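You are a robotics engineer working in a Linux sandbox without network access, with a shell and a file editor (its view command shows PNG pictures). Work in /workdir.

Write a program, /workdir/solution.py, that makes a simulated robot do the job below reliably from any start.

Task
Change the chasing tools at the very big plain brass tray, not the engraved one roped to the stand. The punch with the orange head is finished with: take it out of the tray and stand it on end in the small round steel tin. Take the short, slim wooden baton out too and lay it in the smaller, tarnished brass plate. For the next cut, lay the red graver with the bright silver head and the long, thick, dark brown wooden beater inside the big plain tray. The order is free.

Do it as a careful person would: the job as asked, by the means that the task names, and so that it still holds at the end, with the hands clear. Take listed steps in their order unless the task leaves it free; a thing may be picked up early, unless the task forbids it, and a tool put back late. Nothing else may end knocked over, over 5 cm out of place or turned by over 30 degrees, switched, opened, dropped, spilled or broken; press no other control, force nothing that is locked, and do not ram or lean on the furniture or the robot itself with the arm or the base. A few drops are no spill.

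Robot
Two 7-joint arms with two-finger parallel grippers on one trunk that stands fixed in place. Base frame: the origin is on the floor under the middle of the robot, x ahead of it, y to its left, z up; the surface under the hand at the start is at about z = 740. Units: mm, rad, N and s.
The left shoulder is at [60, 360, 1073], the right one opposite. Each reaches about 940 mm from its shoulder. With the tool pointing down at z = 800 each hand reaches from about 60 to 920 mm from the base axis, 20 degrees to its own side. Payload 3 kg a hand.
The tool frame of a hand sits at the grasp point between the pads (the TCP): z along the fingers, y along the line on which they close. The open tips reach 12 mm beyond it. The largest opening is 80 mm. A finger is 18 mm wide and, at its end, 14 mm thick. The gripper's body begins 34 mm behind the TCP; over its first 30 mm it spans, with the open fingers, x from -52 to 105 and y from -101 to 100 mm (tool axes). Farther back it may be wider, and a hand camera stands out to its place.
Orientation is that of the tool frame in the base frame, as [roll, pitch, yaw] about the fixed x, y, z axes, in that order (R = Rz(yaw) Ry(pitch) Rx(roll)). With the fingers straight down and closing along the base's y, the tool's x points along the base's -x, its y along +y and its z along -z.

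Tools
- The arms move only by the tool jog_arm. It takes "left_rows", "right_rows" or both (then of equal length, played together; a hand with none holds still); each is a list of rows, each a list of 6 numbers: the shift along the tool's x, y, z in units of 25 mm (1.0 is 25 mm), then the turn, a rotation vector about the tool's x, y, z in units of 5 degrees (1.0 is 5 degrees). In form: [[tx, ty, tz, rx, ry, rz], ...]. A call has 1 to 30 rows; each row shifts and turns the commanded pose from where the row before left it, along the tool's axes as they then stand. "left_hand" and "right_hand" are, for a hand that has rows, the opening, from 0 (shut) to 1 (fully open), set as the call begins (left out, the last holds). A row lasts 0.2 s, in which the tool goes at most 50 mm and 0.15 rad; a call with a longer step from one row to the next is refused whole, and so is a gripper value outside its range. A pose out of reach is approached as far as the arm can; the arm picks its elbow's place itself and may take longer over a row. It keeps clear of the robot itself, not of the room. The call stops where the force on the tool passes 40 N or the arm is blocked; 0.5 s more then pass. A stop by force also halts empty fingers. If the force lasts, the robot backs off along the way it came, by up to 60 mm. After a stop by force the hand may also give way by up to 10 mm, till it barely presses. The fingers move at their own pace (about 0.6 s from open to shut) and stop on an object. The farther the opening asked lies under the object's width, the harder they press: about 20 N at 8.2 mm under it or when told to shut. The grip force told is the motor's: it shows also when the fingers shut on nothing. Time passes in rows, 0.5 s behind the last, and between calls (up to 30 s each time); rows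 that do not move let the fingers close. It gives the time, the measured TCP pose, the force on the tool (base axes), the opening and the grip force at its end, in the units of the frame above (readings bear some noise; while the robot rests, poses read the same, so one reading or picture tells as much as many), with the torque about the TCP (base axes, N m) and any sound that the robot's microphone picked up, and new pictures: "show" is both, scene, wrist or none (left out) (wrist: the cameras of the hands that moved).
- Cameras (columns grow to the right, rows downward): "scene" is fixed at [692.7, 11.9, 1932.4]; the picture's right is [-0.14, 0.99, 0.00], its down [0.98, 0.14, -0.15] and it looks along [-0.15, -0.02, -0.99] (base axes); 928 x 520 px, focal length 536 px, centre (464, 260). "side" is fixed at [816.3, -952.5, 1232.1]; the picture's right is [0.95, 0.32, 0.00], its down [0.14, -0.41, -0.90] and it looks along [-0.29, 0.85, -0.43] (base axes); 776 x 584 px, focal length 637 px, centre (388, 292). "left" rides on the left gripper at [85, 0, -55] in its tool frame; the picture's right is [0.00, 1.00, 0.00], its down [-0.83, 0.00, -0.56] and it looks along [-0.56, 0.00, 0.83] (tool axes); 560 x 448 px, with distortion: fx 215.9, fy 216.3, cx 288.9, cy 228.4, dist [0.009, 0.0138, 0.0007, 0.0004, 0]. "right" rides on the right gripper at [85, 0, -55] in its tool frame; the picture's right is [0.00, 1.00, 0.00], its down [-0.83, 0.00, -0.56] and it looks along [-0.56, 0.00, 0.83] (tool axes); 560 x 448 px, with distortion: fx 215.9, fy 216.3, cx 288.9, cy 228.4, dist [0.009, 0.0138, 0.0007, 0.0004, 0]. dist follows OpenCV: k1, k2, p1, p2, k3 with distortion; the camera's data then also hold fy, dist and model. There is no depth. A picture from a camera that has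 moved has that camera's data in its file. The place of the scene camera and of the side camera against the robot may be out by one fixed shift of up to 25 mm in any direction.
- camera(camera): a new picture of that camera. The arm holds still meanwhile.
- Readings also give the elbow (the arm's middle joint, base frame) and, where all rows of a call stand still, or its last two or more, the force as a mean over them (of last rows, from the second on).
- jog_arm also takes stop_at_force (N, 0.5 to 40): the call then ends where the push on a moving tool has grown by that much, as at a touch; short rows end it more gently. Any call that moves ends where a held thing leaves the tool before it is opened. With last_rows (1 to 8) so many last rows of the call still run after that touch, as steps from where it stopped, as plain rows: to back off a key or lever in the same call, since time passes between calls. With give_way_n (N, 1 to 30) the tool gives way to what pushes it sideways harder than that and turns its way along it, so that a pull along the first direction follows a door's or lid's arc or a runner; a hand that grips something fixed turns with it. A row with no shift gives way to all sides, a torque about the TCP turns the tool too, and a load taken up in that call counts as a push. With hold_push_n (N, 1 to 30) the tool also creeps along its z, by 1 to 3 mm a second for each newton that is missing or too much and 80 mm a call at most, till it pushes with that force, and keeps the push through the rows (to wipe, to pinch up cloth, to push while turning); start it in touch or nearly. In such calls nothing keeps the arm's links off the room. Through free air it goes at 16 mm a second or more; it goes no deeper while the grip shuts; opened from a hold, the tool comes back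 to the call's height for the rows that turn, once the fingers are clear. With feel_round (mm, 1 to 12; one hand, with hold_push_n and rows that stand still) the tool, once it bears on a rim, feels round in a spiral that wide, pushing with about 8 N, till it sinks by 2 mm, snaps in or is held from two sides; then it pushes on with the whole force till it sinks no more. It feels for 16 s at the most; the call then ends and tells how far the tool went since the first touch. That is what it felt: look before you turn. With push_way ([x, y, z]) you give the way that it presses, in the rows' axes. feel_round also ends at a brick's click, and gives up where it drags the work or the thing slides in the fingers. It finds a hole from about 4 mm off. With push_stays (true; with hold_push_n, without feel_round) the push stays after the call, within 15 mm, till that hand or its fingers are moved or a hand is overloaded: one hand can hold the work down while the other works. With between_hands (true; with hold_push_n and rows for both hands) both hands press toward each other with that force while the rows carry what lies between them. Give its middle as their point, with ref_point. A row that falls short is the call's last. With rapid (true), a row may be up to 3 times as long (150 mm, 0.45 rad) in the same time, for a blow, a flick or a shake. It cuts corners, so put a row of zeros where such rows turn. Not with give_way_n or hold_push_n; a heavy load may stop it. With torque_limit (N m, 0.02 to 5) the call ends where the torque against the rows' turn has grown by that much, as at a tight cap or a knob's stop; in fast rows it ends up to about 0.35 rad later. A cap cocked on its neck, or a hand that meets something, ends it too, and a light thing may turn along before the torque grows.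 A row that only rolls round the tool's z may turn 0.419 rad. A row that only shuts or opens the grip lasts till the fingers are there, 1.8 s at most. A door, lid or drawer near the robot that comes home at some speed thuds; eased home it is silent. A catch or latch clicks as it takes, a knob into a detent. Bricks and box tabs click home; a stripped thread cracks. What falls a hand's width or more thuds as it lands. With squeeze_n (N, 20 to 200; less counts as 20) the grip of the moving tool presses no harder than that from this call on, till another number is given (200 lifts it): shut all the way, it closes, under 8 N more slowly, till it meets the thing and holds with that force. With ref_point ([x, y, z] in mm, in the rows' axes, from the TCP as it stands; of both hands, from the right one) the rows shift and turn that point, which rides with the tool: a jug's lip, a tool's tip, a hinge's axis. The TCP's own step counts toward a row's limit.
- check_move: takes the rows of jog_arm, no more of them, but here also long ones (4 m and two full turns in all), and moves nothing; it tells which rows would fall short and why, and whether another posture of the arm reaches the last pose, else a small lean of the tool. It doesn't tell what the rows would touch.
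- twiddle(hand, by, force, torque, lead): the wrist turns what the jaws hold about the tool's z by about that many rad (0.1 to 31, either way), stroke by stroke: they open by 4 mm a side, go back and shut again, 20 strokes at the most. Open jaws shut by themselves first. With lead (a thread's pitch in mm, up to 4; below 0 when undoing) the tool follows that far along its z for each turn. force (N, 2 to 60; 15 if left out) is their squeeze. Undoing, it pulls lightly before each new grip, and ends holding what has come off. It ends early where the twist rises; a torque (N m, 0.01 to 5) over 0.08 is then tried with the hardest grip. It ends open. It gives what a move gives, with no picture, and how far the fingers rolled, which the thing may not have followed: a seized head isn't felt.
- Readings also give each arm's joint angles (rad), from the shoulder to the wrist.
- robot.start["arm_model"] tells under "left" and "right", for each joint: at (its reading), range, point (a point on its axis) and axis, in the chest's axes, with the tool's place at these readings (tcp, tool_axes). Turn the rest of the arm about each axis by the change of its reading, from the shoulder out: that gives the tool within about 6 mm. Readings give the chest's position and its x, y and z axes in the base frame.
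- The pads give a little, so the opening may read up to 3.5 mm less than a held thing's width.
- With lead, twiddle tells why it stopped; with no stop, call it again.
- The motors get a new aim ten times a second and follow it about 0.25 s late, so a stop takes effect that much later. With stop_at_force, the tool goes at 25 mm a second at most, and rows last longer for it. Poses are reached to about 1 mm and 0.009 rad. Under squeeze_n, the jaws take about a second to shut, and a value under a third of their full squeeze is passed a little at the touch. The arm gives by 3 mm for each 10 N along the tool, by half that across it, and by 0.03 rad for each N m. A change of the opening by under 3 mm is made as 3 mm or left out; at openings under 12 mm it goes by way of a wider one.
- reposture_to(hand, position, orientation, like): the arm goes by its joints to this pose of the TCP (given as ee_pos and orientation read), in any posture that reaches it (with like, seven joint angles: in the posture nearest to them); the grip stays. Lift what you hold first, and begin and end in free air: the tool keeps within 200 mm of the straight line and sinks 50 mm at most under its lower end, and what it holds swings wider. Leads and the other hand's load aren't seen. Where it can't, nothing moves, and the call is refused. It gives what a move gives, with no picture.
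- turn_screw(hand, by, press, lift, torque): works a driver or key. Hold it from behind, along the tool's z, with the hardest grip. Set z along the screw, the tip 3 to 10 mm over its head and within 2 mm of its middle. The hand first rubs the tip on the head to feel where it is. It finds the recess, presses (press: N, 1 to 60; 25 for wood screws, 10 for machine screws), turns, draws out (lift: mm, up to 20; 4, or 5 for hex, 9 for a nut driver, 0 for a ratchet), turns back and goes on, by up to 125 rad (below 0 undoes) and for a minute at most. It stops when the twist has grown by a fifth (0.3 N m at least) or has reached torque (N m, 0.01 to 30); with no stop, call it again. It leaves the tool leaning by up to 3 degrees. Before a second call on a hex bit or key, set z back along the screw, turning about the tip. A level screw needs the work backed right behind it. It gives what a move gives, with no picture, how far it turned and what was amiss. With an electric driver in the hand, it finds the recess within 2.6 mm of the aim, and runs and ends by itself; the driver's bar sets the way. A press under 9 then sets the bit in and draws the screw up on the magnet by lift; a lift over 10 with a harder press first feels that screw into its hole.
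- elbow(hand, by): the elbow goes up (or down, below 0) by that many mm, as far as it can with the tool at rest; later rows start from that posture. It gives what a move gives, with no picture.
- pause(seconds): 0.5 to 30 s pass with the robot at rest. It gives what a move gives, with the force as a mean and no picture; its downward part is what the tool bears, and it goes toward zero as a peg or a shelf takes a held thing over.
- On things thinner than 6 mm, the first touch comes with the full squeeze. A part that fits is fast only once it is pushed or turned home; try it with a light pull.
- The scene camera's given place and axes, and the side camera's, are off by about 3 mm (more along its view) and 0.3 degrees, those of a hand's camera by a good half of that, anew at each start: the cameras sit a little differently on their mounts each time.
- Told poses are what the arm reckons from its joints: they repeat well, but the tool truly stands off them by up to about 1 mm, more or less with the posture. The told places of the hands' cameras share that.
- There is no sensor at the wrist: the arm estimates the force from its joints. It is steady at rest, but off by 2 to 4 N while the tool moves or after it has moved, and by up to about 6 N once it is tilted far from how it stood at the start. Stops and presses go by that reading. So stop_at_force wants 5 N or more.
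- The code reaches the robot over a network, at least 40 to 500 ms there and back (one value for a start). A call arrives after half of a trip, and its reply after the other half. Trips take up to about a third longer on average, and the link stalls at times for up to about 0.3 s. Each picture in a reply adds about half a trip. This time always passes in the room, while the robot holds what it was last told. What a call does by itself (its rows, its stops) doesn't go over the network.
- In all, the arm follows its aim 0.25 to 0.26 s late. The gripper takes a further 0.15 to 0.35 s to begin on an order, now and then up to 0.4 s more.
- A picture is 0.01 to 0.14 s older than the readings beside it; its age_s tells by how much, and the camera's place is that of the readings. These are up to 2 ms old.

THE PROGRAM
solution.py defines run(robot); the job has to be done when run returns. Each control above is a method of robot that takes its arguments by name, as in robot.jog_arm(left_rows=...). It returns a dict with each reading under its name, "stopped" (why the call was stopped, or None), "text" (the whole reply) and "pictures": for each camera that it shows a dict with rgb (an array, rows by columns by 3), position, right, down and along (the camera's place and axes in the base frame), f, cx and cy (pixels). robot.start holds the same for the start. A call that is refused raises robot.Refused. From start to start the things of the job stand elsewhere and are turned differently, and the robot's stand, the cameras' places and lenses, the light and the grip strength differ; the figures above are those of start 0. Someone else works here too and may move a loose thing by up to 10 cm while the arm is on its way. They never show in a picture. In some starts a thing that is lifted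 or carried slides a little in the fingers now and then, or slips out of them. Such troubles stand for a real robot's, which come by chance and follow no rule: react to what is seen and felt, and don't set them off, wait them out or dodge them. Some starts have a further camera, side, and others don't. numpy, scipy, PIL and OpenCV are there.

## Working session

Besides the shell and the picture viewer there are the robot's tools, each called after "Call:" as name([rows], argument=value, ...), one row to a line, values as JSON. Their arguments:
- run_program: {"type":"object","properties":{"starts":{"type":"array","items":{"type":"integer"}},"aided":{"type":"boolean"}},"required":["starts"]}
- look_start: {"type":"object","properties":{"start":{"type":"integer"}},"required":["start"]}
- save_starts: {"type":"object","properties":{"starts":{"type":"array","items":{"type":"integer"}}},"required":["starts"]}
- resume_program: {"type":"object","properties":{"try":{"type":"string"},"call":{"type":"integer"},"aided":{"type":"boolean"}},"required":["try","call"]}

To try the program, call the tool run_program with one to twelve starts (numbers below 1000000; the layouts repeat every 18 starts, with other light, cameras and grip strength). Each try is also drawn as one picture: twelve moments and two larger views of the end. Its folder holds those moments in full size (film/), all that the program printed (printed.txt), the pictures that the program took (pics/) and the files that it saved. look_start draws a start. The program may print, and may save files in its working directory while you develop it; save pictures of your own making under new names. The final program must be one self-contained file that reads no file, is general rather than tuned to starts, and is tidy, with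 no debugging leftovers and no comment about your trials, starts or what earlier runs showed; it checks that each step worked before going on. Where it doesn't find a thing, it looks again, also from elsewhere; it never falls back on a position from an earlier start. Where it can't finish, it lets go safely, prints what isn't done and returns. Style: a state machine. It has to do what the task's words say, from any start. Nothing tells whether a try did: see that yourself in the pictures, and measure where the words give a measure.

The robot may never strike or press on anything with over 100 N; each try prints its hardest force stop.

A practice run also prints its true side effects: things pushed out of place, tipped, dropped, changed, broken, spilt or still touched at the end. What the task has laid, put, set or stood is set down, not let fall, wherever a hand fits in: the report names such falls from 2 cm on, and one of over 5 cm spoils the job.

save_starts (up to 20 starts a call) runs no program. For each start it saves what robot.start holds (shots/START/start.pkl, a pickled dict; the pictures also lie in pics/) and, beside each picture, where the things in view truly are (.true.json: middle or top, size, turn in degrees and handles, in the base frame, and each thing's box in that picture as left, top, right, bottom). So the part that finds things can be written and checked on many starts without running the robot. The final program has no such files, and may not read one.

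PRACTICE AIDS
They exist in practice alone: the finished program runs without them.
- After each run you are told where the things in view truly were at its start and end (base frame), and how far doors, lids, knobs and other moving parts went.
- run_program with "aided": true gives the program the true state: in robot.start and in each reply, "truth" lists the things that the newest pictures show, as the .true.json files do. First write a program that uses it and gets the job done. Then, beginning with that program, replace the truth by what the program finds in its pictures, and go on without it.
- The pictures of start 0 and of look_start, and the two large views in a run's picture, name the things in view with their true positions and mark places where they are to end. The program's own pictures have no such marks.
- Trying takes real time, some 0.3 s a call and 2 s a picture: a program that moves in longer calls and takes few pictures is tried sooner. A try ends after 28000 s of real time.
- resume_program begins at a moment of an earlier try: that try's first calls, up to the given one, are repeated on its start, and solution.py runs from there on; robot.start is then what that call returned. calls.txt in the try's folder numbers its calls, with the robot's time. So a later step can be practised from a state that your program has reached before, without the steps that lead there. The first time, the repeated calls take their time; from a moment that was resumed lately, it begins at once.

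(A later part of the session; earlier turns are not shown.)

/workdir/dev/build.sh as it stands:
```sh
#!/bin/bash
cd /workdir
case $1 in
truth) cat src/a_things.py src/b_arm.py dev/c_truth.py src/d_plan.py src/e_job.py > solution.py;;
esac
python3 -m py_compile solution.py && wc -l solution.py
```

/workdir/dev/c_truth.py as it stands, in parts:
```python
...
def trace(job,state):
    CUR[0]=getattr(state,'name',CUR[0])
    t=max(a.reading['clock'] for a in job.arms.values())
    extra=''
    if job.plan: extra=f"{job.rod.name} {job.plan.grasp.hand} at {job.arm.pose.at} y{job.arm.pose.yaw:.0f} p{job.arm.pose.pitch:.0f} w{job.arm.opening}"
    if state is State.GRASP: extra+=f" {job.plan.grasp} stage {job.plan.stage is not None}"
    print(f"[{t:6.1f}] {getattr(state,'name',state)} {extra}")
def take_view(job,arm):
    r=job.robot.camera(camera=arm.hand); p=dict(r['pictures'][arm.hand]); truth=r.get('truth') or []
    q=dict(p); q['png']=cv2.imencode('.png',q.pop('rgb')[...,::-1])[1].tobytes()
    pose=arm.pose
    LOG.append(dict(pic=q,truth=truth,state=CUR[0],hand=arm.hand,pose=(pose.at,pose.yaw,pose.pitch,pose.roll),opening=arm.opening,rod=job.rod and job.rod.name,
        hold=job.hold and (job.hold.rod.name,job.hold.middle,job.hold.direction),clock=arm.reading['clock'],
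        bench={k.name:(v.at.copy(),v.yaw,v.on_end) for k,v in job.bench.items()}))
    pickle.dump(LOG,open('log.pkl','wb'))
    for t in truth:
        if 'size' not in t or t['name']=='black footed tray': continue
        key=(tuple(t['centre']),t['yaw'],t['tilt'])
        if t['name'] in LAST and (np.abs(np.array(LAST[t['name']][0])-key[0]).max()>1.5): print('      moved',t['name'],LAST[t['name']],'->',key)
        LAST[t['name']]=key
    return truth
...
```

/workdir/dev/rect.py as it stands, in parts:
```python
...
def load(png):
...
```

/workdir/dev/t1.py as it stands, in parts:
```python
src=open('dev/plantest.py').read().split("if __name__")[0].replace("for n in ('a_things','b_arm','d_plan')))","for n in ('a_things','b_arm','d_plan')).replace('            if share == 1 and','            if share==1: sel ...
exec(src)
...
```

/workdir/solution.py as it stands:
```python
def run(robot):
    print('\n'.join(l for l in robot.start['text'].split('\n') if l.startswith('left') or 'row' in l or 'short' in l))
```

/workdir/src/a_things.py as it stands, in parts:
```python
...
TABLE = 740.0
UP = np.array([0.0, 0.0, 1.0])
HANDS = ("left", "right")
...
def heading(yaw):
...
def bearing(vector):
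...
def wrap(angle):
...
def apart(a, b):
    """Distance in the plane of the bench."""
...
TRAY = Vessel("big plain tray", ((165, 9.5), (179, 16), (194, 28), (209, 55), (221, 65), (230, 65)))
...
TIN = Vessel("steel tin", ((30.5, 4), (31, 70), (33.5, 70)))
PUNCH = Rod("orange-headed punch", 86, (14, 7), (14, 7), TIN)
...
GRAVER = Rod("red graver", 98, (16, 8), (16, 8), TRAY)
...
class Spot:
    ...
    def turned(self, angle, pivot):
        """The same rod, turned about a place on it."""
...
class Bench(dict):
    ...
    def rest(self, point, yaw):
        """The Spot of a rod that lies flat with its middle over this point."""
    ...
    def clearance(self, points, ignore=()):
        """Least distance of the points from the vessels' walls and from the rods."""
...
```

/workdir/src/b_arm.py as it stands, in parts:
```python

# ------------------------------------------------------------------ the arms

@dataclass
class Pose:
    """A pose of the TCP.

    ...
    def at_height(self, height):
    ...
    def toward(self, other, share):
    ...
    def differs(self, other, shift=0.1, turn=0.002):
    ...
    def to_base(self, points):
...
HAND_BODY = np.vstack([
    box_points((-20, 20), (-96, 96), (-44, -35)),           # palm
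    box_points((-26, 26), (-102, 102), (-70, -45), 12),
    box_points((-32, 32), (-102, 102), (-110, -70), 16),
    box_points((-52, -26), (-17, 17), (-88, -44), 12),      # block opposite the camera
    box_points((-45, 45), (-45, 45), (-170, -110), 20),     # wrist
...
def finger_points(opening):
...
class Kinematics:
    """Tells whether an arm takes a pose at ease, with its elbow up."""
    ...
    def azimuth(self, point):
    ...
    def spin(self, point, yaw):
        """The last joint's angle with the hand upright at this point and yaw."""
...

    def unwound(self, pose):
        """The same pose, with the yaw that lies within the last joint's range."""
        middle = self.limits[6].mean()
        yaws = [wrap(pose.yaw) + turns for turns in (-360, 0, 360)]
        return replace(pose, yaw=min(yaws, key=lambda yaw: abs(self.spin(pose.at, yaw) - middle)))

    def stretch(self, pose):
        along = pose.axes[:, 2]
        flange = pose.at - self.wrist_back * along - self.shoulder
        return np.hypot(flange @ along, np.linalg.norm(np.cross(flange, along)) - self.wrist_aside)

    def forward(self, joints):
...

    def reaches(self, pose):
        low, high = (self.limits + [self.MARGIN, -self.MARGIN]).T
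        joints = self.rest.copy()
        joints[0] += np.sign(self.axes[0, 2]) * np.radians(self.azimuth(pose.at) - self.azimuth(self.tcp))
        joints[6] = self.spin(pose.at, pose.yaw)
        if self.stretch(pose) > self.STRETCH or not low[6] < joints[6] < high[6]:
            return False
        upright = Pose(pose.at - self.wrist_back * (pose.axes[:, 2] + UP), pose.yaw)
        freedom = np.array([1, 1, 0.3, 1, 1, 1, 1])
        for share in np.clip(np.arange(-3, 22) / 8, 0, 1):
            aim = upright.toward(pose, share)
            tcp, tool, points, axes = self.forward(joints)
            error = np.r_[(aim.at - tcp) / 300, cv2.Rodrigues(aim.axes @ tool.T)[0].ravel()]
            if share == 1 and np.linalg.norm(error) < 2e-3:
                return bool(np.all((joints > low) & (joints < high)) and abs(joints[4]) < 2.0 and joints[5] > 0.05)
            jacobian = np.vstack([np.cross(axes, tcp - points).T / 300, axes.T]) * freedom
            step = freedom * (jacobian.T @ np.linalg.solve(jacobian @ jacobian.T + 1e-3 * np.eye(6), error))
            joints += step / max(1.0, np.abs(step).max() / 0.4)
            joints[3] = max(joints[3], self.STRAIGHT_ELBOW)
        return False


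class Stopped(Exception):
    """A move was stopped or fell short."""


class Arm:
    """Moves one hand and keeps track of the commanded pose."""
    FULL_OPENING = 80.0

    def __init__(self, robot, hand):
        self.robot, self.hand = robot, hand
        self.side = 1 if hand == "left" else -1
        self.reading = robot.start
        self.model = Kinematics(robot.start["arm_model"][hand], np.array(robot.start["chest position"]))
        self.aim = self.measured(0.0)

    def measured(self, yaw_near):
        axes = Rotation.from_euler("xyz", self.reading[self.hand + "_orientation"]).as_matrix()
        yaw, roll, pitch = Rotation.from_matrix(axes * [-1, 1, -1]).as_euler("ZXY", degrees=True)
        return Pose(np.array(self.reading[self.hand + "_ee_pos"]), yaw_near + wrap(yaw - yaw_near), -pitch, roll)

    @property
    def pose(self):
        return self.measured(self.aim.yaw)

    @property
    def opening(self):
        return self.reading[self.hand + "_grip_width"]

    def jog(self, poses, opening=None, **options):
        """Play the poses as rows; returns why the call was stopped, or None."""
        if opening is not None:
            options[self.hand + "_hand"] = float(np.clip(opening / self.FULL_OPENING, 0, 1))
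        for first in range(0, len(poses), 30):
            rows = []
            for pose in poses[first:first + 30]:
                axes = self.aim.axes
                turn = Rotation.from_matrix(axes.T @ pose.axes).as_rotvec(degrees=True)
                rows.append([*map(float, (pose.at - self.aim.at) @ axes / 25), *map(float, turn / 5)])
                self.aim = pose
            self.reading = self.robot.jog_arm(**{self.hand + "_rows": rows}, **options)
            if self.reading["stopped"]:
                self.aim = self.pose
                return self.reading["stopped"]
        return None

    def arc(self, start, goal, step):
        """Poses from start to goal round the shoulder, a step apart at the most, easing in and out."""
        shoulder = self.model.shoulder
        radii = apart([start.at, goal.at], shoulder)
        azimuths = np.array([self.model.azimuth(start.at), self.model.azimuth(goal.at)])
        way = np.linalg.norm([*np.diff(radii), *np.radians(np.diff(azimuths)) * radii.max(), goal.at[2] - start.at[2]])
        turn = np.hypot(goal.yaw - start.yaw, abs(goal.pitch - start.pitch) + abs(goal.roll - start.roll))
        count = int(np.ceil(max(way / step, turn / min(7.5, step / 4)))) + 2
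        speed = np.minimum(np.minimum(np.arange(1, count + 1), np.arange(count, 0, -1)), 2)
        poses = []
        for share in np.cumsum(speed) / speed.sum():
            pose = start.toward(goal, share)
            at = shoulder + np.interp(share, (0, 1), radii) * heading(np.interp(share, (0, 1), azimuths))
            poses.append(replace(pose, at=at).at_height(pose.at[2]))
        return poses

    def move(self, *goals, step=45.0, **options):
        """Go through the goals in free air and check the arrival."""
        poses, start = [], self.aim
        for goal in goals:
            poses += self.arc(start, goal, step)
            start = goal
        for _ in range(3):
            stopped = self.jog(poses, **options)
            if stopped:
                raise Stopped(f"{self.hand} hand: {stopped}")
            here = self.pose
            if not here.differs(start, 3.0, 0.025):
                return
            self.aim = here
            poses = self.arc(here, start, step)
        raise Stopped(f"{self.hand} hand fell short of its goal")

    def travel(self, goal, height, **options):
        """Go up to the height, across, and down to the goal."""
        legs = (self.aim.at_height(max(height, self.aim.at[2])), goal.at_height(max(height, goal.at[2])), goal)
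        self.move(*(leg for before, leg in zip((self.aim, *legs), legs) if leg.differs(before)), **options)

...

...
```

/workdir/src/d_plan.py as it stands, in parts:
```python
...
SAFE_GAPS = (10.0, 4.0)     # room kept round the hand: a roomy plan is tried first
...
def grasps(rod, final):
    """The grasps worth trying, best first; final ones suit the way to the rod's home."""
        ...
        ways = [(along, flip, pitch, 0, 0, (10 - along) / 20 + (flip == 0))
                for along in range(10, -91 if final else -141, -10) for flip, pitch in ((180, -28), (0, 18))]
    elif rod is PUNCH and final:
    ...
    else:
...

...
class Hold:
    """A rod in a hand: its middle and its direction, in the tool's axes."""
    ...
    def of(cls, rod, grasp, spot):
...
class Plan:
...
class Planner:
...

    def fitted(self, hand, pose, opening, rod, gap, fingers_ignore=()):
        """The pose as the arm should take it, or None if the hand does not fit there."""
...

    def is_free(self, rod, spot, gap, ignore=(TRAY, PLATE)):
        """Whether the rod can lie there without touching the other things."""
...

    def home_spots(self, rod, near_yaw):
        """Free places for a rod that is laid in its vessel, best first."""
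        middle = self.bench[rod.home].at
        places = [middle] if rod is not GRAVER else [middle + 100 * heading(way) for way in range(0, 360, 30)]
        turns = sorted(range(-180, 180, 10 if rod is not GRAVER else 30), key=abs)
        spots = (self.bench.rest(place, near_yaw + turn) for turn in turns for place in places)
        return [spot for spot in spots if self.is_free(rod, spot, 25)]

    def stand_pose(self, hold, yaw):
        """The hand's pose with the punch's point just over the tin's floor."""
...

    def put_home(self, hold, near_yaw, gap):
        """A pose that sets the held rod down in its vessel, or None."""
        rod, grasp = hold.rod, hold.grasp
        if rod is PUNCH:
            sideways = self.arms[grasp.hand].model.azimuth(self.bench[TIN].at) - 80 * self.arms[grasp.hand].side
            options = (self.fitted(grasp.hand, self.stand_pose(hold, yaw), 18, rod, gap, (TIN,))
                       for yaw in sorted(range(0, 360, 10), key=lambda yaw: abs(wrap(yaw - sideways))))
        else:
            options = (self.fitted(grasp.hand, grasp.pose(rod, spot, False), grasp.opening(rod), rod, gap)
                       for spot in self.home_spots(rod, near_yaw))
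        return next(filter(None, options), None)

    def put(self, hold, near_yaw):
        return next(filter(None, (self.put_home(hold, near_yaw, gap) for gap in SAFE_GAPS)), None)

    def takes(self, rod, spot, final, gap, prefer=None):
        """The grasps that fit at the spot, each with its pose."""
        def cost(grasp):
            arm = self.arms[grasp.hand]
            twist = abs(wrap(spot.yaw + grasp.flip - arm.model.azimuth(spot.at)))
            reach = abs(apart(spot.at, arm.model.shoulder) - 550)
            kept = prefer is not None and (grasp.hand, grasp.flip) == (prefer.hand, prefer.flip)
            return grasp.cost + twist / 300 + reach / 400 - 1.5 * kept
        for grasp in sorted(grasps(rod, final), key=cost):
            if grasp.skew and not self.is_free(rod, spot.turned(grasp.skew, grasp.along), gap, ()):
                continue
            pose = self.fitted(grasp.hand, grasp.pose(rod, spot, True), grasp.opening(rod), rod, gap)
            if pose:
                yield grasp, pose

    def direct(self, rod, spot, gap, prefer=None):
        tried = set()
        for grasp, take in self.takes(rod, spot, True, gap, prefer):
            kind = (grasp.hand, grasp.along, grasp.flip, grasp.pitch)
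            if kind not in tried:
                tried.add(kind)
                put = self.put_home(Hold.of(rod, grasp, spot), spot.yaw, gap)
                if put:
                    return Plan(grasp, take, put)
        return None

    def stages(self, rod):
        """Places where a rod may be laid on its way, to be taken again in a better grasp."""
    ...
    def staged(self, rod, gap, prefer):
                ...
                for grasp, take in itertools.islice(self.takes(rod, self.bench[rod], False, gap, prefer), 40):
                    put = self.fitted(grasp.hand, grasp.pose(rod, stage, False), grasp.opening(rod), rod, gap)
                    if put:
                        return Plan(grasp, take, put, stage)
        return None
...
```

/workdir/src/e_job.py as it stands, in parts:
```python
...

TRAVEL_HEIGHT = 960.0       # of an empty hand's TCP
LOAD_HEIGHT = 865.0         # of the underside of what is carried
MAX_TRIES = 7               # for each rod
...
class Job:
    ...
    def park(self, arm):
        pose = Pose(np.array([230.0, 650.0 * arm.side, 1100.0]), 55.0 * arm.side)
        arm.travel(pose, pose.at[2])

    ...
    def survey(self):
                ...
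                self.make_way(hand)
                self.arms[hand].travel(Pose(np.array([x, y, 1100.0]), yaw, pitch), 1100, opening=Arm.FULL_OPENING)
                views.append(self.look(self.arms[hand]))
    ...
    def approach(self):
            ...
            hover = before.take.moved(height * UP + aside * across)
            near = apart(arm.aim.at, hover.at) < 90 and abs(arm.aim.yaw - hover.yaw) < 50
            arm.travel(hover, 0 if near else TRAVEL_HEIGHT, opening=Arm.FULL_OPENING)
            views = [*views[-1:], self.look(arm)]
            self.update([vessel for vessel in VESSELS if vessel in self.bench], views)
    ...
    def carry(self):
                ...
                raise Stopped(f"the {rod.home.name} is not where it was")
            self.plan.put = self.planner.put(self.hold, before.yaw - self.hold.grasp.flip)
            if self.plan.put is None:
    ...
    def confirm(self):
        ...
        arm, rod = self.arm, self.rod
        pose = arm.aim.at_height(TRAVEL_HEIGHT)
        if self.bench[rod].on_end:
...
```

```bash
cd /workdir; python3 - <<'E'
import pickle, numpy as np
np.set_printoptions(precision=2,suppress=True,linewidth=170)
for k in (0,2,4):
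  s=pickle.load(open(f'shots/{k}/start.pkl','rb'))
  for h in ('left','right'):
    m=s['arm_model'][h]
    print(k,h,np.array(m['at']),np.array(m['range']).tolist(),np.array(m['axis'])[[0,2,4,6]].tolist(),s[h+'_orientation'])
print(s['text'])
E
grep "go left" runs/00[2345]*/printed.txt | cut -c1-60,150-300 | head -20
```

```text
0 left [ 0.07  0.06  0.01  2.01 -0.    1.07  0.08] [[-2.86234, 2.86234], [-1.72788, 1.72788], [-2.86234, 2.86234], [0.10472, 3.03687], [-2.86234, 2.86234], [-0.57596, 3.12414], [-3.64774, 2.07694]] [[0.0, 0.0, -1.0], [-0.0591, 0.0044, -0.9982], [-0.8751, 0.0751, 0.478], [0.001, 0.0002, 1.0]] [3.142, -0.002, 3.14]
0 right [ 0.22 -0.32  0.15  2.28  0.05  1.18  0.34] [[-2.86234, 2.86234], [-1.72788, 1.72788], [-2.86234, 2.86234], [0.10472, 3.03687], [-2.86234, 2.86234], [-0.57596, 3.12414], [-3.64774, 2.07694]] [[0.0, 0.0, 1.0], [-0.3086, -0.0677, 0.9488], [0.8721, 0.3093, -0.3792], [0.0003, 0.0006, -1.0]] [-3.141, 0.0, 3.141]
2 left [ 0.14 -0.06  0.05  2.23  0.    0.97  0.19] [[-2.86234, 2.86234], [-1.72788, 1.72788], [-2.86234, 2.86234], [0.10472, 3.03687], [-2.86234, 2.86234], [-0.57596, 3.12414], [-3.64774, 2.07694]] [[0.0, 0.0, -1.0], [0.0601, -0.0086, -0.9982], [-0.8112, 0.1528, 0.5644], [-0.0008, -0.0008, 1.0]] [-3.141, 0.0, 3.142]
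2 right [ 0.25 -0.05  0.08  2.1   0.    1.09  0.33] [[-2.86234, 2.86234], [-1.72788, 1.72788], [-2.86234, 2.86234], [0.10472, 3.03687], [-2.86234, 2.86234], [-0.57596, 3.12414], [-3.64774, 2.07694]] [[0.0, 0.0, 1.0], [-0.0463, -0.0119, 0.9989], [0.8408, 0.2874, -0.4588], [0.0006, -0.0001, -1.0]] [-3.141, 0.0, -3.141]
4 left [ 0.04 -0.32  0.05  2.43  0.02  1.03  0.08] [[-2.86234, 2.86234], [-1.72788, 1.72788], [-2.86234, 2.86234], [0.10472, 3.03687], [-2.86234, 2.86234], [-0.57596, 3.12414], [-3.64774, 2.07694]] [[0.0, 0.0, -1.0], [0.3165, -0.0129, -0.9485], [-0.856, 0.0672, 0.5125], [-0.0001, 0.0001, 1.0]] [-3.141, 0.0, -3.142]
4 right [ 0.28  0.15  0.08  1.78 -0.01  1.21  0.37] [[-2.86234, 2.86234], [-1.72788, 1.72788], [-2.86234, 2.86234], [0.10472, 3.03687], [-2.86234, 2.86234], [-0.57596, 3.12414], [-3.64774, 2.07694]] [[0.0, 0.0, 1.0], [0.1441, 0.0421, 0.9887], [0.872, 0.3387, -0.3533], [0.0, 0.0, -1.0]] [3.141, 0.0, -3.141]
clock: 0.0
left_ee_pos: [496.6, 319.4, 1066.0]
left_orientation: [-3.141, 0.0, -3.142]
left_force: [0.0, 0.0, 0.0]
left_ft_torque: [0.0, 0.0, 0.0]
left_grip_width: 79.9
left_finger_force: 0.1
left_joint angles: [0.04, -0.323, 0.049, 2.431, 0.019, 1.033, 0.079]
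left_elbow: [37.9, 357.1, 1399.2]
right_ee_pos: [626.0, -145.9, 1107.7]
right_orientation: [3.141, 0.0, -3.141]
right_force: [0.0, 0.0, 0.0]
right_ft_torque: [0.0, 0.0, 0.0]
right_grip_width: 79.9
right_finger_force: 0.1
right_joint angles: [0.284, 0.15, 0.082, 1.782, -0.014, 1.21, 0.37]
right_elbow: [181.8, -317.0, 1373.1]
chest position: [-0.1, 0.2, 1073.1]
chest axes: [[1.0, 0.0, 0.0], [0.0, 1.0, 0.0], [0.0, 0.0, 1.0]]
runs/002_start0/printed.txt:go left [ 480.  240. 1000.] err  q [0.166, -0.239, 0.113, 2.532, 0.033, 0.845, 0.251]
runs/002_start0/printed.txt:go left [ 480.  240. 1000.] err ne q [0.166, -0.237, 0.113, 2.527, 0.035, 0.85, 0.25]
runs/002_start0/printed.txt:go left [ 480.  240. 1000.] err  q [0.166, -0.236, 0.112, 2.529, 0.035, 0.85, 0.25]
runs/002_start0/printed.txt:go left [ 480.  240. 1000.] err e q [0.164, -0.234, 0.113, 2.529, 0.035, 0.846, 0.258]
runs/002_start0/printed.txt:go left [450. 240. 880.] err [-0.166, -0.035, 0.134, 2.705, 0.002, 0.466, 0.297]
runs/002_start0/printed.txt:go left [480. 130. 900.] err [ 0 [0.267, 0.091, 0.232, 2.461, -0.031, 0.597, 0.524]
runs/002_start0/printed.txt:go left [560. 130. 900.] err [-0 [0.239, 0.26, 0.19, 2.222, -0.077, 0.661, 0.483]
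runs/002_start0/printed.txt:go left [560. 130. 900.] err [ 0 [0.45, 0.258, -0.017, 2.217, 0.002, 0.668, 2.004]
runs/002_start0/printed.txt:go left [ 500.  400. 1050.] err one q [0.199, -0.307, -0.281, 2.452, -0.094, 0.984, -0.021]
runs/003_start1/printed.txt:go left [ 450.  450. 1080.] err  [-0.073, -0.464, -0.145, 2.515, -0.07, 1.086, -0.171]
runs/004_start6/printed.txt:go left [ 450.  450. 1080.] err q [-0.112, -0.463, -0.108, 2.517, -0.051, 1.084, -0.187]
runs/005_start6/printed.txt:go left [514. 280. 900.] err [ 00.051, 0.045, 0.122, 2.524, -0.01, 0.578, 1.756]
runs/005_start6/printed.txt:go left [514. 400. 900.] err [ 1q [-0.209, 0.033, 0.12, 2.539, -0.007, 0.572, -0.089]
runs/005_start6/printed.txt:go left [404. 240. 850.] err [ 00.007, -0.037, 0.339, 2.838, 0.014, 0.337, 0.34]
runs/005_start6/printed.txt:go left [404. 240. 756.] err [-0pped in row 5 (left hand): the force on the tool passed its limit at 40 N (the readings are from after the stop); the commanded pose is now the measure
runs/005_start6/printed.txt:go left [440. 240. 880.] err [ 0 q [-0.059, -0.056, 0.375, 2.726, 0.049, 0.476, 0.269]
```

Call:
resume_program(try="008_start2", call=63)

```text
start 2: the program ran to its end; ended at 160 s after 0 calls; force stops 0; side effects: none; picture: runs/010_start2/film.png
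truly, at the start (base frame, mm): orange-headed punch middle [438.0, 290.0, 751.0], turned -90.0 degrees; punch tin middle [459.0, -63.0, 775.0], turned -166.0 degrees; short wooden baton middle [510.0, 180.0, 760.0], turned 0.0 degrees; tarnished brass plate middle [426.0, -322.0, 751.0], turned 17.0 degrees; red graver middle [380.0, -79.0, 745.0], turned 0.0 degrees; big blank tray middle [514.0, 290.0, 775.0], turned -90.0 degrees; dark wooden beater middle [776.0, 11.0, 766.0], turned 35.0 degrees; black footed tray middle [796.0, -395.0, 799.0], turned 0.0 degrees; black-headed punch middle [802.0, -106.0, 744.0], turned 70.0 degrees; black footed tray middle [797.0, -392.0, 782.0], turned -45.0 degrees; power bank middle [661.0, 586.0, 749.0], turned -180.0 degrees; black footed tray middle [798.0, -390.0, 765.0], turned -90.0 degrees
truly, at the end (base frame, mm): orange-headed punch middle [450.0, -49.0, 785.0], turned -150.0 degrees; punch tin middle [459.0, -63.0, 775.0], turned -166.0 degrees; short wooden baton middle [425.0, -321.0, 758.0], turned 0.0 degrees; tarnished brass plate middle [426.0, -322.0, 751.0], turned 17.0 degrees; red graver middle [380.0, -79.0, 745.0], turned 0.0 degrees; big blank tray middle [514.0, 290.0, 775.0], turned -90.0 degrees; dark wooden beater middle [776.0, 11.0, 766.0], turned 35.0 degrees; black-headed punch middle [802.0, -106.0, 744.0], turned 70.0 degrees; grey buffing rag middle [981.0, -206.0, 748.0], its own corners [[953.0, -189.0, 741.0], [867.0, -350.0, 750.0], [934.0, -170.0, 744.0], [959.0, -64.0, 747.0]], 88% lying open; big engraved tray middle [1062.0, 333.0, 936.0], turned -78.0 degrees
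left_ee_pos: [764.6, 50.6, 919.8]
left_orientation: [3.14, -0.49, 0.614]
left_force: [0.3, 1.2, 2.8]
left_ft_torque: [-0.35, 0.25, -0.07]
left_grip_width: 80.1
left_finger_force: 0.1
left_joint angles: [2.857, -1.52, -1.552, 1.361, -2.014, 1.653, -1.478]
left_elbow: [386.0, 370.0, 1090.9]
left hand out of reach, approached as far as the arm can: row 3 (row 3: joint 1 at its end (1 is at the shoulder); short by 31.0 mm and 0.0 rad)
left joints allow a turn about the tool's z of: [2.094, -3.491]
```

```bash
cd /workdir; python3 - <<'E'
s=open('src/b_arm.py').read()
old=s[s.index("    def reaches(self, pose):"):s.index("class Stopped")]
new='''    def posture(self, pose):
        """The joints' angles for the pose, or None if the arm does not take it at ease."""
        low, high = (self.limits + [self.MARGIN, -self.MARGIN]).T
        joints = self.rest.copy()
        joints[0] += np.sign(self.axes[0, 2]) * np.radians(self.azimuth(pose.at) - self.azimuth(self.tcp))
        joints[6] = self.spin(pose.at, pose.yaw)
        if self.stretch(pose) > self.STRETCH or not low[6] < joints[6] < high[6]:
            return None
        upright = Pose(pose.at - self.wrist_back * (pose.axes[:, 2] + UP), pose.yaw)
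        freedom = np.array([1, 1, 0.3, 1, 1, 1, 1])
        for share in np.clip(np.arange(-3, 22) / 8, 0, 1):
            aim = upright.toward(pose, share)
            tcp, tool, points, axes = self.forward(joints)
            error = np.r_[(aim.at - tcp) / 300, cv2.Rodrigues(aim.axes @ tool.T)[0].ravel()]
            if share == 1 and np.linalg.norm(error) < 2e-3:
                at_ease = np.all((joints > low) & (joints < high)) and abs(joints[4]) < 2.0 and joints[5] > 0.05
                return joints if at_ease else None
            jacobian = np.vstack([np.cross(axes, tcp - points).T / 300, axes.T]) * freedom
            step = freedom * (jacobian.T @ np.linalg.solve(jacobian @ jacobian.T + 1e-3 * np.eye(6), error))
            joints += step / max(1.0, np.abs(step).max() / 0.4)
            joints[3] = max(joints[3], self.STRAIGHT_ELBOW)
        return None


'''
s=s.replace(old,new)
open('src/b_arm.py','w').write(s)
E
cat > dev/x6.py <<'E'

np.set_printoptions(precision=2, suppress=True, linewidth=170)
def run(robot):
    out=open('trace.txt','w')
    A={h:Arm(robot,h) for h in HANDS}
    def go(h,x,y,z,yaw,pitch=0):
        a=A[h]; p=Pose(np.array([x,y,z],float),yaw,pitch); q=a.model.posture(p)
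        try:
            r=robot.reposture_to(hand=h,position=p.at.tolist(),orientation=Rotation.from_matrix(p.axes).as_euler('xyz').tolist(),like=q.tolist())
            print(h,p.at,yaw,'t',r['clock'],'err',np.array(r[h+'_ee_pos'])-p.at,'q',np.array(r[h+'_joint angles']),'want',q,r['stopped'],file=out)
        except robot.Refused as e: print(h,p.at,yaw,'REFUSED',e,file=out)
    go('right',230,-650,1100,-55)
    go('left',440,380,1100,0,-15)
    go('left',230,650,1100,55)
    go('left',600,90,1030,-145)
    go('left',230,650,1100,55)
    go('left',380,-130,1030,-250)
    go('left',230,650,1100,55)
    go('left',380,-130,1030,-90)
    go('left',230,650,1100,55)
    go('right',430,140,1030,180)
    go('right',440,-340,1030,-100)
    go('right',600,-120,1030,215)
    go('right',230,-650,1100,-55)
    out.close()
E
cat src/a_things.py src/b_arm.py dev/x6.py > solution.py
```

```text
(no output)
```

Call:
run_program(starts=[2], aided=true)

```text
start 2: the program ran to its end; ended at 59 s after 13 calls; force stops 0; side effects: none; picture: runs/011_start2/film.png
truly, at the start (base frame, mm): orange-headed punch middle [438.0, 290.0, 751.0], turned -90.0 degrees; punch tin middle [459.0, -63.0, 775.0], turned -166.0 degrees; short wooden baton middle [510.0, 180.0, 760.0], turned 0.0 degrees; tarnished brass plate middle [426.0, -322.0, 751.0], turned 17.0 degrees; red graver middle [380.0, -79.0, 745.0], turned 0.0 degrees; big blank tray middle [514.0, 290.0, 775.0], turned -90.0 degrees; dark wooden beater middle [776.0, 11.0, 766.0], turned 35.0 degrees; black footed tray middle [796.0, -395.0, 799.0], turned 0.0 degrees; black-headed punch middle [802.0, -106.0, 744.0], turned 70.0 degrees; black footed tray middle [797.0, -392.0, 782.0],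 turned -45.0 degrees; power bank middle [661.0, 586.0, 749.0], turned -180.0 degrees; black footed tray middle [798.0, -390.0, 765.0], turned -90.0 degrees
truly, at the end (base frame, mm): orange-headed punch middle [438.0, 290.0, 751.0], turned -90.0 degrees; punch tin middle [459.0, -63.0, 775.0], turned -166.0 degrees; short wooden baton middle [510.0, 180.0, 760.0], turned 0.0 degrees; tarnished brass plate middle [426.0, -322.0, 751.0], turned 17.0 degrees; red graver middle [380.0, -79.0, 745.0], turned 0.0 degrees; big blank tray middle [514.0, 290.0, 775.0], turned -90.0 degrees; dark wooden beater middle [776.0, 11.0, 766.0], turned 35.0 degrees
```

```bash
cd /workdir; cat runs/011_start2/trace.txt
```

```text
right [ 230. -650. 1100.] -55 t 3.2 err [-0.7  0.2  0.2] q [-1.09 -0.7   0.04  2.64  0.03  1.2  -0.12] want [-1.13 -0.7   0.08  2.64  0.05  1.2  -0.13] None
left [ 440.  380. 1100.] 0 t 4.9 err [-0.3 -0.2  0.2] q [-0.09 -0.37  0.04  2.34  0.    1.43 -0.06] want [-0.1  -0.37  0.05  2.34  0.    1.43 -0.06] None
left [ 230.  650. 1100.] 55 t 7.5 err [-0.8  0.  -0.3] q [-1.06 -0.7   0.02  2.64  0.01  1.2  -0.09] want [-1.09 -0.7   0.04  2.64  0.03  1.2  -0.11] None
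left [ 600.   90. 1030.] -145 t 11.1 err [-0.3  0.  -0.2] q [ 0.39  0.21  0.08  1.91 -0.02  1.03 -2.06] want [ 0.42  0.2   0.05  1.91 -0.01  1.03 -2.06] None
left [ 230.  650. 1100.] 55 t 14.8 err [ 0.2  0.  -0.4] q [-1.06 -0.7   0.02  2.63  0.01  1.2  -0.09] want [-1.09 -0.7   0.04  2.64  0.03  1.2  -0.11] None
left [ 380. -130. 1030.] -250 t 20.3 err [ 0.1 -0.3  0.1] q [ 0.9   0.15  0.1   1.99 -0.02  1.   -3.35] want [ 0.95  0.15  0.05  1.99 -0.01  1.01 -3.37] None
left [ 230.  650. 1100.] 55 t 25.7 err [-0.5  0.   0.4] q [-1.05 -0.7   0.01  2.63  0.01  1.21 -0.09] want [-1.09 -0.7   0.04  2.64  0.03  1.2  -0.11] None
left [ 380. -130. 1030.] -90 t 29.9 err [-0.3 -0.3 -0.5] q [ 0.9   0.15  0.1   1.99 -0.02  1.   -0.56] want [ 0.95  0.15  0.05  1.99 -0.01  1.01 -0.57] None
left [ 230.  650. 1100.] 55 t 34.1 err [-0.4 -0.4  0.1] q [-1.06 -0.7   0.01  2.64  0.01  1.2  -0.1 ] want [-1.09 -0.7   0.04  2.64  0.03  1.2  -0.11] None
right [ 430.  140. 1030.] 180 t 39.0 err [0.1 0.4 0. ] q [ 0.83  0.26  0.12  1.84 -0.04  1.04 -2.19] want [ 0.86  0.26  0.08  1.84 -0.02  1.05 -2.19] None
right [ 440. -340. 1030.] -100 t 45.4 err [-0.1  0.1 -0.1] q [-0.04 -0.47  0.09  2.65  0.05  0.95  1.75] want [-0.03 -0.47  0.08  2.65  0.04  0.95  1.76] None
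right [ 600. -120. 1030.] 215 t 53.2 err [-0.4  0.2 -0.1] q [ 0.27  0.17  0.16  1.97 -0.04  1.01 -3.31] want [ 0.34  0.17  0.08  1.96 -0.02  1.01 -3.32] None
right [ 230. -650. 1100.] -55 t 58.6 err [ 0.2  0.1 -0.2] q [-1.08 -0.7   0.03  2.63  0.03  1.2  -0.1 ] want [-1.13 -0.7   0.08  2.64  0.05  1.2  -0.13] None
```

```bash
cd /workdir; python3 - <<'E'
s=open('src/b_arm.py').read()
old=s[s.index("class Arm:"):]
new='''class Arm:
    """Moves one hand and keeps track of the commanded pose."""
    FULL_OPENING = 80.0
    CLEAR_HEIGHT = 940.0        # of the TCP: an empty hand passes over the things of the job
    SWING_HEIGHT = 1030.0       # and swings round the shoulder at this height, within this radius
    SWING_RADIUS = 610.0

    def __init__(self, robot, hand):
        self.robot, self.hand = robot, hand
        self.side = 1 if hand == "left" else -1
        self.reading = robot.start
        self.model = Kinematics(robot.start["arm_model"][hand], np.array(robot.start["chest position"]))
        self.aim = self.pose

    @property
    def pose(self):
        axes = Rotation.from_euler("xyz", self.reading[self.hand + "_orientation"]).as_matrix()
        yaw, roll, pitch = Rotation.from_matrix(axes * [-1, 1, -1]).as_euler("ZXY", degrees=True)
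        pose = Pose(np.array(self.reading[self.hand + "_ee_pos"]), yaw, -pitch, roll)
        return self.model.unwound(pose, self.reading[self.hand + "_joint angles"][6])

    @property
    def opening(self):
        return self.reading[self.hand + "_grip_width"]

    def jog(self, poses, opening=None, **options):
        """Play the poses as rows; returns why the call was stopped, or None."""
        if opening is not None:
            options[self.hand + "_hand"] = float(np.clip(opening / self.FULL_OPENING, 0, 1))
        rows = []
        for start, goal in zip([self.aim, *poses], poses):
            turn = Rotation.from_matrix(start.axes.T @ goal.axes).as_rotvec(degrees=True)
            rows.append([*map(float, (goal.at - start.at) @ start.axes / 25), *map(float, turn / 5)])
        self.reading = self.robot.jog_arm(**{self.hand + "_rows": rows}, **options)
        arrived = not self.reading["stopped"] and not self.pose.differs(poses[-1], 3.0, 0.025)
        self.aim = poses[-1] if arrived else self.pose
        return self.reading["stopped"]

    def arc(self, goal, step):
        """Poses from here to the goal round the shoulder, a step apart at the most, easing in and out."""
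        start, shoulder = self.aim, self.model.shoulder
        radii = apart([start.at, goal.at], shoulder)
        azimuths = np.array([self.model.azimuth(start.at), self.model.azimuth(goal.at)])
        way = np.linalg.norm([*np.diff(radii), *np.radians(np.diff(azimuths)) * radii.max(), goal.at[2] - start.at[2]])
        turn = np.hypot(goal.yaw - start.yaw, abs(goal.pitch - start.pitch) + abs(goal.roll - start.roll))
        count = int(np.ceil(max(way / step, turn / min(7.5, step / 4)))) + 1
        speed = np.minimum(np.minimum(np.arange(1, count + 1), np.arange(count, 0, -1)), 2)
        poses = []
        for share in np.cumsum(speed) / speed.sum():
            pose = start.toward(goal, share)
            at = shoulder + np.interp(share, (0, 1), radii) * heading(np.interp(share, (0, 1), azimuths))
            poses.append(replace(pose, at=at).at_height(pose.at[2]))
        return poses

    def move(self, goal, step=45.0, opening=None):
        """Go to the goal through free air and check the arrival."""
        for _ in range(5):
            poses = self.arc(goal, step)
            if len(poses) > MAX_ROWS:
                poses = self.arc(poses[min(len(poses) // 2, MAX_ROWS - 4)], step)
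            stopped = self.jog(poses, opening)
            if stopped:
                raise Stopped(f"{self.hand} hand: {stopped}")
            if not self.aim.differs(goal):
                return
        raise Stopped(f"{self.hand} hand fell short of its goal")

    def swung(self, pose):
        """The nearest pose from which the arm may swing freely."""
        outward = pose.at - self.model.shoulder
        excess = max(0.0, apart(pose.at, self.model.shoulder) - self.SWING_RADIUS)
        drawn = Pose(pose.at - excess * heading(bearing(outward)), pose.yaw, np.clip(pose.pitch, -20, 0))
        return drawn.at_height(max(pose.at[2], self.SWING_HEIGHT))

    def travel(self, goal):
        """Take the empty hand over everything to the goal, with the arm in a fresh posture."""
        if not self.aim.differs(goal):
            return
        for leg in (self.aim.at_height(max(self.aim.at[2], self.CLEAR_HEIGHT)), self.swung(self.aim)):
            if leg.differs(self.aim, 5.0, 0.05):
                self.move(leg, opening=self.FULL_OPENING)
        ready = self.swung(goal)
        joints = self.model.posture(ready)
        self.reading = self.robot.reposture_to(
            hand=self.hand, position=ready.at.tolist(), like=None if joints is None else joints.tolist(),
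            orientation=Rotation.from_matrix(ready.axes).as_euler("xyz").tolist())
        if self.reading["stopped"] or self.pose.differs(ready, 3.0, 0.025):
            self.aim = self.pose
            raise Stopped(f"{self.hand} hand: {self.reading['stopped']}")
        self.aim = ready
        for leg in (goal.at_height(max(goal.at[2], self.CLEAR_HEIGHT)), goal):
            if leg.differs(self.aim):
                self.move(leg, opening=self.FULL_OPENING)

    def feel(self, goal, step):
        """Go toward the goal until something is touched; returns whether it was."""
        count = int(np.clip(np.ceil(np.linalg.norm(goal.at - self.aim.at) / step), 1, MAX_ROWS))
        return bool(self.jog([self.aim.toward(goal, (k + 1) / count) for k in range(count)], stop_at_force=7))

    def grip(self, opening):
        """Set the opening and wait for the fingers."""
        self.jog([self.aim] * 6, opening)
'''
s=s.replace(old,new)
old=s[s.index("    def unwound(self, pose):"):s.index("    def stretch")]
new='''    def unwound(self, pose, spin=None):
        """The same pose, with the yaw that puts the last joint nearest this angle, or the middle of its range."""
        spin = self.limits[6].mean() if spin is None else spin
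        yaws = [wrap(pose.yaw) + turns for turns in (-360, 0, 360)]
        return replace(pose, yaw=min(yaws, key=lambda yaw: abs(self.spin(pose.at, yaw) - spin)))

'''
s=s.replace(old,new)
s=s.replace('''# ------------------------------------------------------------------ the arms
''','''# ------------------------------------------------------------------ the arms

MAX_ROWS = 30

''')
open('src/b_arm.py','w').write(s)

s=open('src/d_plan.py').read()
s=s.replace("((180, -28), (0, 18))","((180, -31), (0, 18))")
old=s[s.index("    def fitted(self"):s.index("    def is_free")]
new='''    def fits(self, hand, pose, opening, rod, gap, fingers_ignore=()):
        """Whether the arm reaches the pose and the hand has room there."""
        model = self.arms[hand].model
        if model.stretch(pose) > model.STRETCH:
            return False
        body = pose.to_base(HAND_BODY)
        return (body[:, 2].min() > TABLE + TRAY.floor + gap and self.bench.clearance(body, (rod,)) > gap
                and self.bench.clearance(pose.to_base(finger_points(opening)), (rod, *fingers_ignore)) > gap / 2
                and model.posture(pose) is not None)

'''
s=s.replace(old,new)
old=s[s.index("    def home_spots"):s.index("    def stand_pose")]
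new='''    def home_spots(self, rod, near_yaw):
        """Free places for a rod that is laid in its vessel, the least turned first."""
        middle = self.bench[rod.home].at
        places = [middle] if rod is not GRAVER else [middle + 100 * heading(way) for way in range(0, 360, 30)]
        turns = sorted(range(-180, 181, 10 if rod is not GRAVER else 30), key=abs)
        spots = (self.bench.rest(place, near_yaw + turn) for turn in turns for place in places)
        return (spot for spot in spots if self.is_free(rod, spot, 25))

'''
s=s.replace(old,new)
old=s[s.index("    def put_home"):s.index("    def stages")]
new='''    def put_home(self, hold, near_yaw, gap):
        """A pose that sets the held rod down in its vessel, or None; the hand comes with that yaw."""
        rod, grasp = hold.rod, hold.grasp
        arm = self.arms[grasp.hand]
        if rod is PUNCH:
            sideways = arm.model.azimuth(self.bench[TIN].at) - 80 * arm.side
            yaws = sorted(near_yaw + np.arange(-200, 201, 10), key=lambda yaw: abs(wrap(yaw - sideways)))
            poses = (self.stand_pose(hold, yaw) for yaw in yaws)
            return next((pose for pose in poses if self.fits(arm.hand, pose, 18, rod, gap, (TIN,))), None)
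        poses = (grasp.pose(rod, spot, False) for spot in self.home_spots(rod, near_yaw - grasp.flip))
        return next((pose for pose in poses if self.fits(arm.hand, pose, grasp.opening(rod), rod, gap)), None)

    def put(self, hold, near_yaw):
        return next(filter(None, (self.put_home(hold, near_yaw, gap) for gap in SAFE_GAPS)), None)

    def takes(self, rod, spot, final, gap, prefer=None):
        """The grasps that fit at the spot, best first, each with its pose."""
        def cost(grasp):
            model = self.arms[grasp.hand].model
            twist = abs(wrap(spot.yaw + grasp.flip - model.azimuth(spot.at)))
            strain = np.maximum(np.abs(apart([spot.at, self.bench[rod.home].at], model.shoulder) - 520) - 130, 0)
            kept = prefer is not None and (grasp.hand, grasp.flip) == (prefer.hand, prefer.flip)
            return grasp.cost + twist / 300 + np.sum((strain / 170) ** 2) - 1.5 * kept
        for grasp in sorted(grasps(rod, final), key=cost):
            if not grasp.skew or self.is_free(rod, spot.turned(grasp.skew, grasp.along), gap, ()):
                pose = self.arms[grasp.hand].model.unwound(grasp.pose(rod, spot, True))
                if self.fits(grasp.hand, pose, grasp.opening(rod), rod, gap):
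                    yield grasp, pose

    def direct(self, rod, spot, gap, prefer=None):
        tried = set()
        for grasp, take in self.takes(rod, spot, True, gap, prefer):
            kind = (grasp.hand, grasp.along, grasp.flip, grasp.pitch)
            if kind not in tried:
                tried.add(kind)
                put = self.put_home(Hold.of(rod, grasp, spot), take.yaw, gap)
                if put:
                    return Plan(grasp, take, put)
        return None

'''
s=s.replace(old,new)
s=s.replace('''                    put = self.fitted(grasp.hand, grasp.pose(rod, stage, False), grasp.opening(rod), rod, gap)
                    if put:
''','''                    put = self.arms[grasp.hand].model.unwound(grasp.pose(rod, stage, False))
                    if abs(put.yaw - take.yaw) <= 180 and self.fits(grasp.hand, put, grasp.opening(rod), rod, gap):
''')
open('src/d_plan.py','w').write(s)

s=open('src/e_job.py').read()
s=s.replace("TRAVEL_HEIGHT = 960.0       # of an empty hand's TCP\n","")
s=s.replace("arm.travel(pose, pose.at[2])","arm.travel(pose)")
s=s.replace("self.arms[hand].travel(Pose(np.array([x, y, 1100.0]), yaw, pitch), 1100, opening=Arm.FULL_OPENING)","self.arms[hand].travel(Pose(np.array([x, y, 1100.0]), yaw, pitch))")
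s=s.replace('''            near = apart(arm.aim.at, hover.at) < 90 and abs(arm.aim.yaw - hover.yaw) < 50
            arm.travel(hover, 0 if near else TRAVEL_HEIGHT, opening=Arm.FULL_OPENING)
''','''            if views and apart(arm.aim.at, hover.at) < 90 and abs(arm.aim.yaw - hover.yaw) < 50:
                arm.move(hover)
            else:
                arm.travel(hover)
''')
s=s.replace("self.planner.put(self.hold, before.yaw - self.hold.grasp.flip)","self.planner.put(self.hold, before.yaw)")
s=s.replace("arm.aim.at_height(TRAVEL_HEIGHT)","arm.aim.at_height(Arm.CLEAR_HEIGHT)")
open('src/e_job.py','w').write(s)

s=open('dev/c_truth.py').read()
s=s.replace("LOG=[];","TR=open('trace.txt','w',buffering=1)\nLOG=[];")
s=s.replace('''{extra}")''','''{extra}",file=TR)''').replace("'->',key)","'->',key,file=TR)")
s=s.replace('''w{job.arm.opening}"''','''w{job.arm.opening} q{np.array(job.arm.reading[job.arm.hand+'_joint angles'])}"''')
open('dev/c_truth.py','w').write(s)
s=open('dev/plantest.py').read()
open('dev/plantest.py','w').write(s)
E
python3 dev/plantest.py 2>&1 | awk '{printf "%s", ($1=="=="? "\n"$2": " : " | " substr($1,1,3)" "substr($2,1,1)" "$3$4$5$6$7$8$9$10$11$12)} /STAGE/{printf " STAGE"}' | sed 's/flip/f/g; s/take.*//;' | cut -c1-220; python3 dev/plantest.py | grep -c NONE;  python3 dev/plantest.py | awk '{print $NF}' | grep s | sort -n | tail -3; dev/build.sh truth
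```

```text
0:  | bat r s8f0p0r-6sk0 | pun r s-37f180p-35r0sk0 | bea r s10f180p-31r0sk0 | gra l s-12f180p-15r0sk-30
1:  | bat l s8f0p0r-6sk0 | pun r s-37f180p-35r0sk0 | bea l s10f180p-31r0sk0 | gra l s-12f180p-15r0sk-15
2:  | bat r s8f0p0r-6sk0 | pun r s-37f180p-35r0sk0 | bea l s10f180p-31r0sk0 | gra l s-24f180p-15r0sk-15
3:  | bat r s8f0p0r-6sk0 | pun r s-37f180p-35r0sk0 | bea r s-30f180p-31r0sk0 | gra l s-12f180p0r0sk0
4:  | bat r s8f0p0r-6sk0 | pun r s-37f180p-35r0sk0 | bea r s10f180p-31r0sk0 | gra l s-12f180p-15r0sk0
5:  | bat r s8f0p0r-6sk0 | pun r s-37f180p-35r0sk0 | bea l s10f180p-31r0sk0 | gra l s-12f180p0r0sk-30
6:  | bat r s8f0p0r-6sk0 | pun r s-37f180p-35r0sk0 | bea l s10f180p-31r0sk0 | gra l s-24f180p-15r0sk-15
7:  | bat l s8f0p0r-6sk0 | pun r s-37f180p-35r0sk0 | bea l s10f180p-31r0sk0 | gra l s-12f180p0r0sk0
8:  | bat r s8f0p0r-6sk0 | pun r s-37f180p-35r0sk0 | bea r s10f180p-31r0sk0 | gra l s-12f180p-15r0sk0
9:  | bat r s8f0p12r-6sk0 | pun r s-37f180p-35r0sk0 | bea l s10f180p-31r0sk0 | gra l s-12f180p-15r0sk-15
10:  | bat l s8f0p0r-6sk0 | pun l s-12f180p0r0sk0 STAGE | pun l s-37f180p-35r0sk0 | bea l s10f180p-31r0sk0 | gra l s-12f180p0r0sk0
11:  | bat r s8f0p0r-6sk0 | pun r s-37f180p-35r0sk0 | bea r s10f180p-31r0sk0 | gra l s-12f180p-15r0sk-15
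12:  | bat r s8f0p0r-6sk0 | pun r s-37f180p-35r0sk0 | bea r s10f0p18r0sk0 | gra l s-24f180p-15r0sk-15
13:  | bat r s8f0p0r-6sk0 | pun r s-37f180p-35r0sk0 | bea r s10f180p-31r0sk0 | gra l s-12f180p0r0sk0
14:  | bat l s8f0p0r-6sk0 | pun r s-37f180p-35r0sk0 | bea l s-70f180p-31r0sk0 | gra l s-35f180p-15r0sk-15
15:  | bat l s8f0p0r-6sk0 | pun r s-37f180p-35r0sk0 | bea l s10f180p-31r0sk0 | gra l s-12f180p0r0sk-15
16:  | bat r s8f0p0r-6sk0 | pun r s-37f180p-35r0sk0 | bea r s10f180p-31r0sk0 | gra l s2f180p15r0sk15
17:  | bat r s8f0p0r-6sk0 | pun r s-37f180p-35r0sk0 | bea r s10f0p18r0sk0 | gra l s-12f180p-15r0sk0
0
0.3s
0.3s
0.6s
907 solution.py
```

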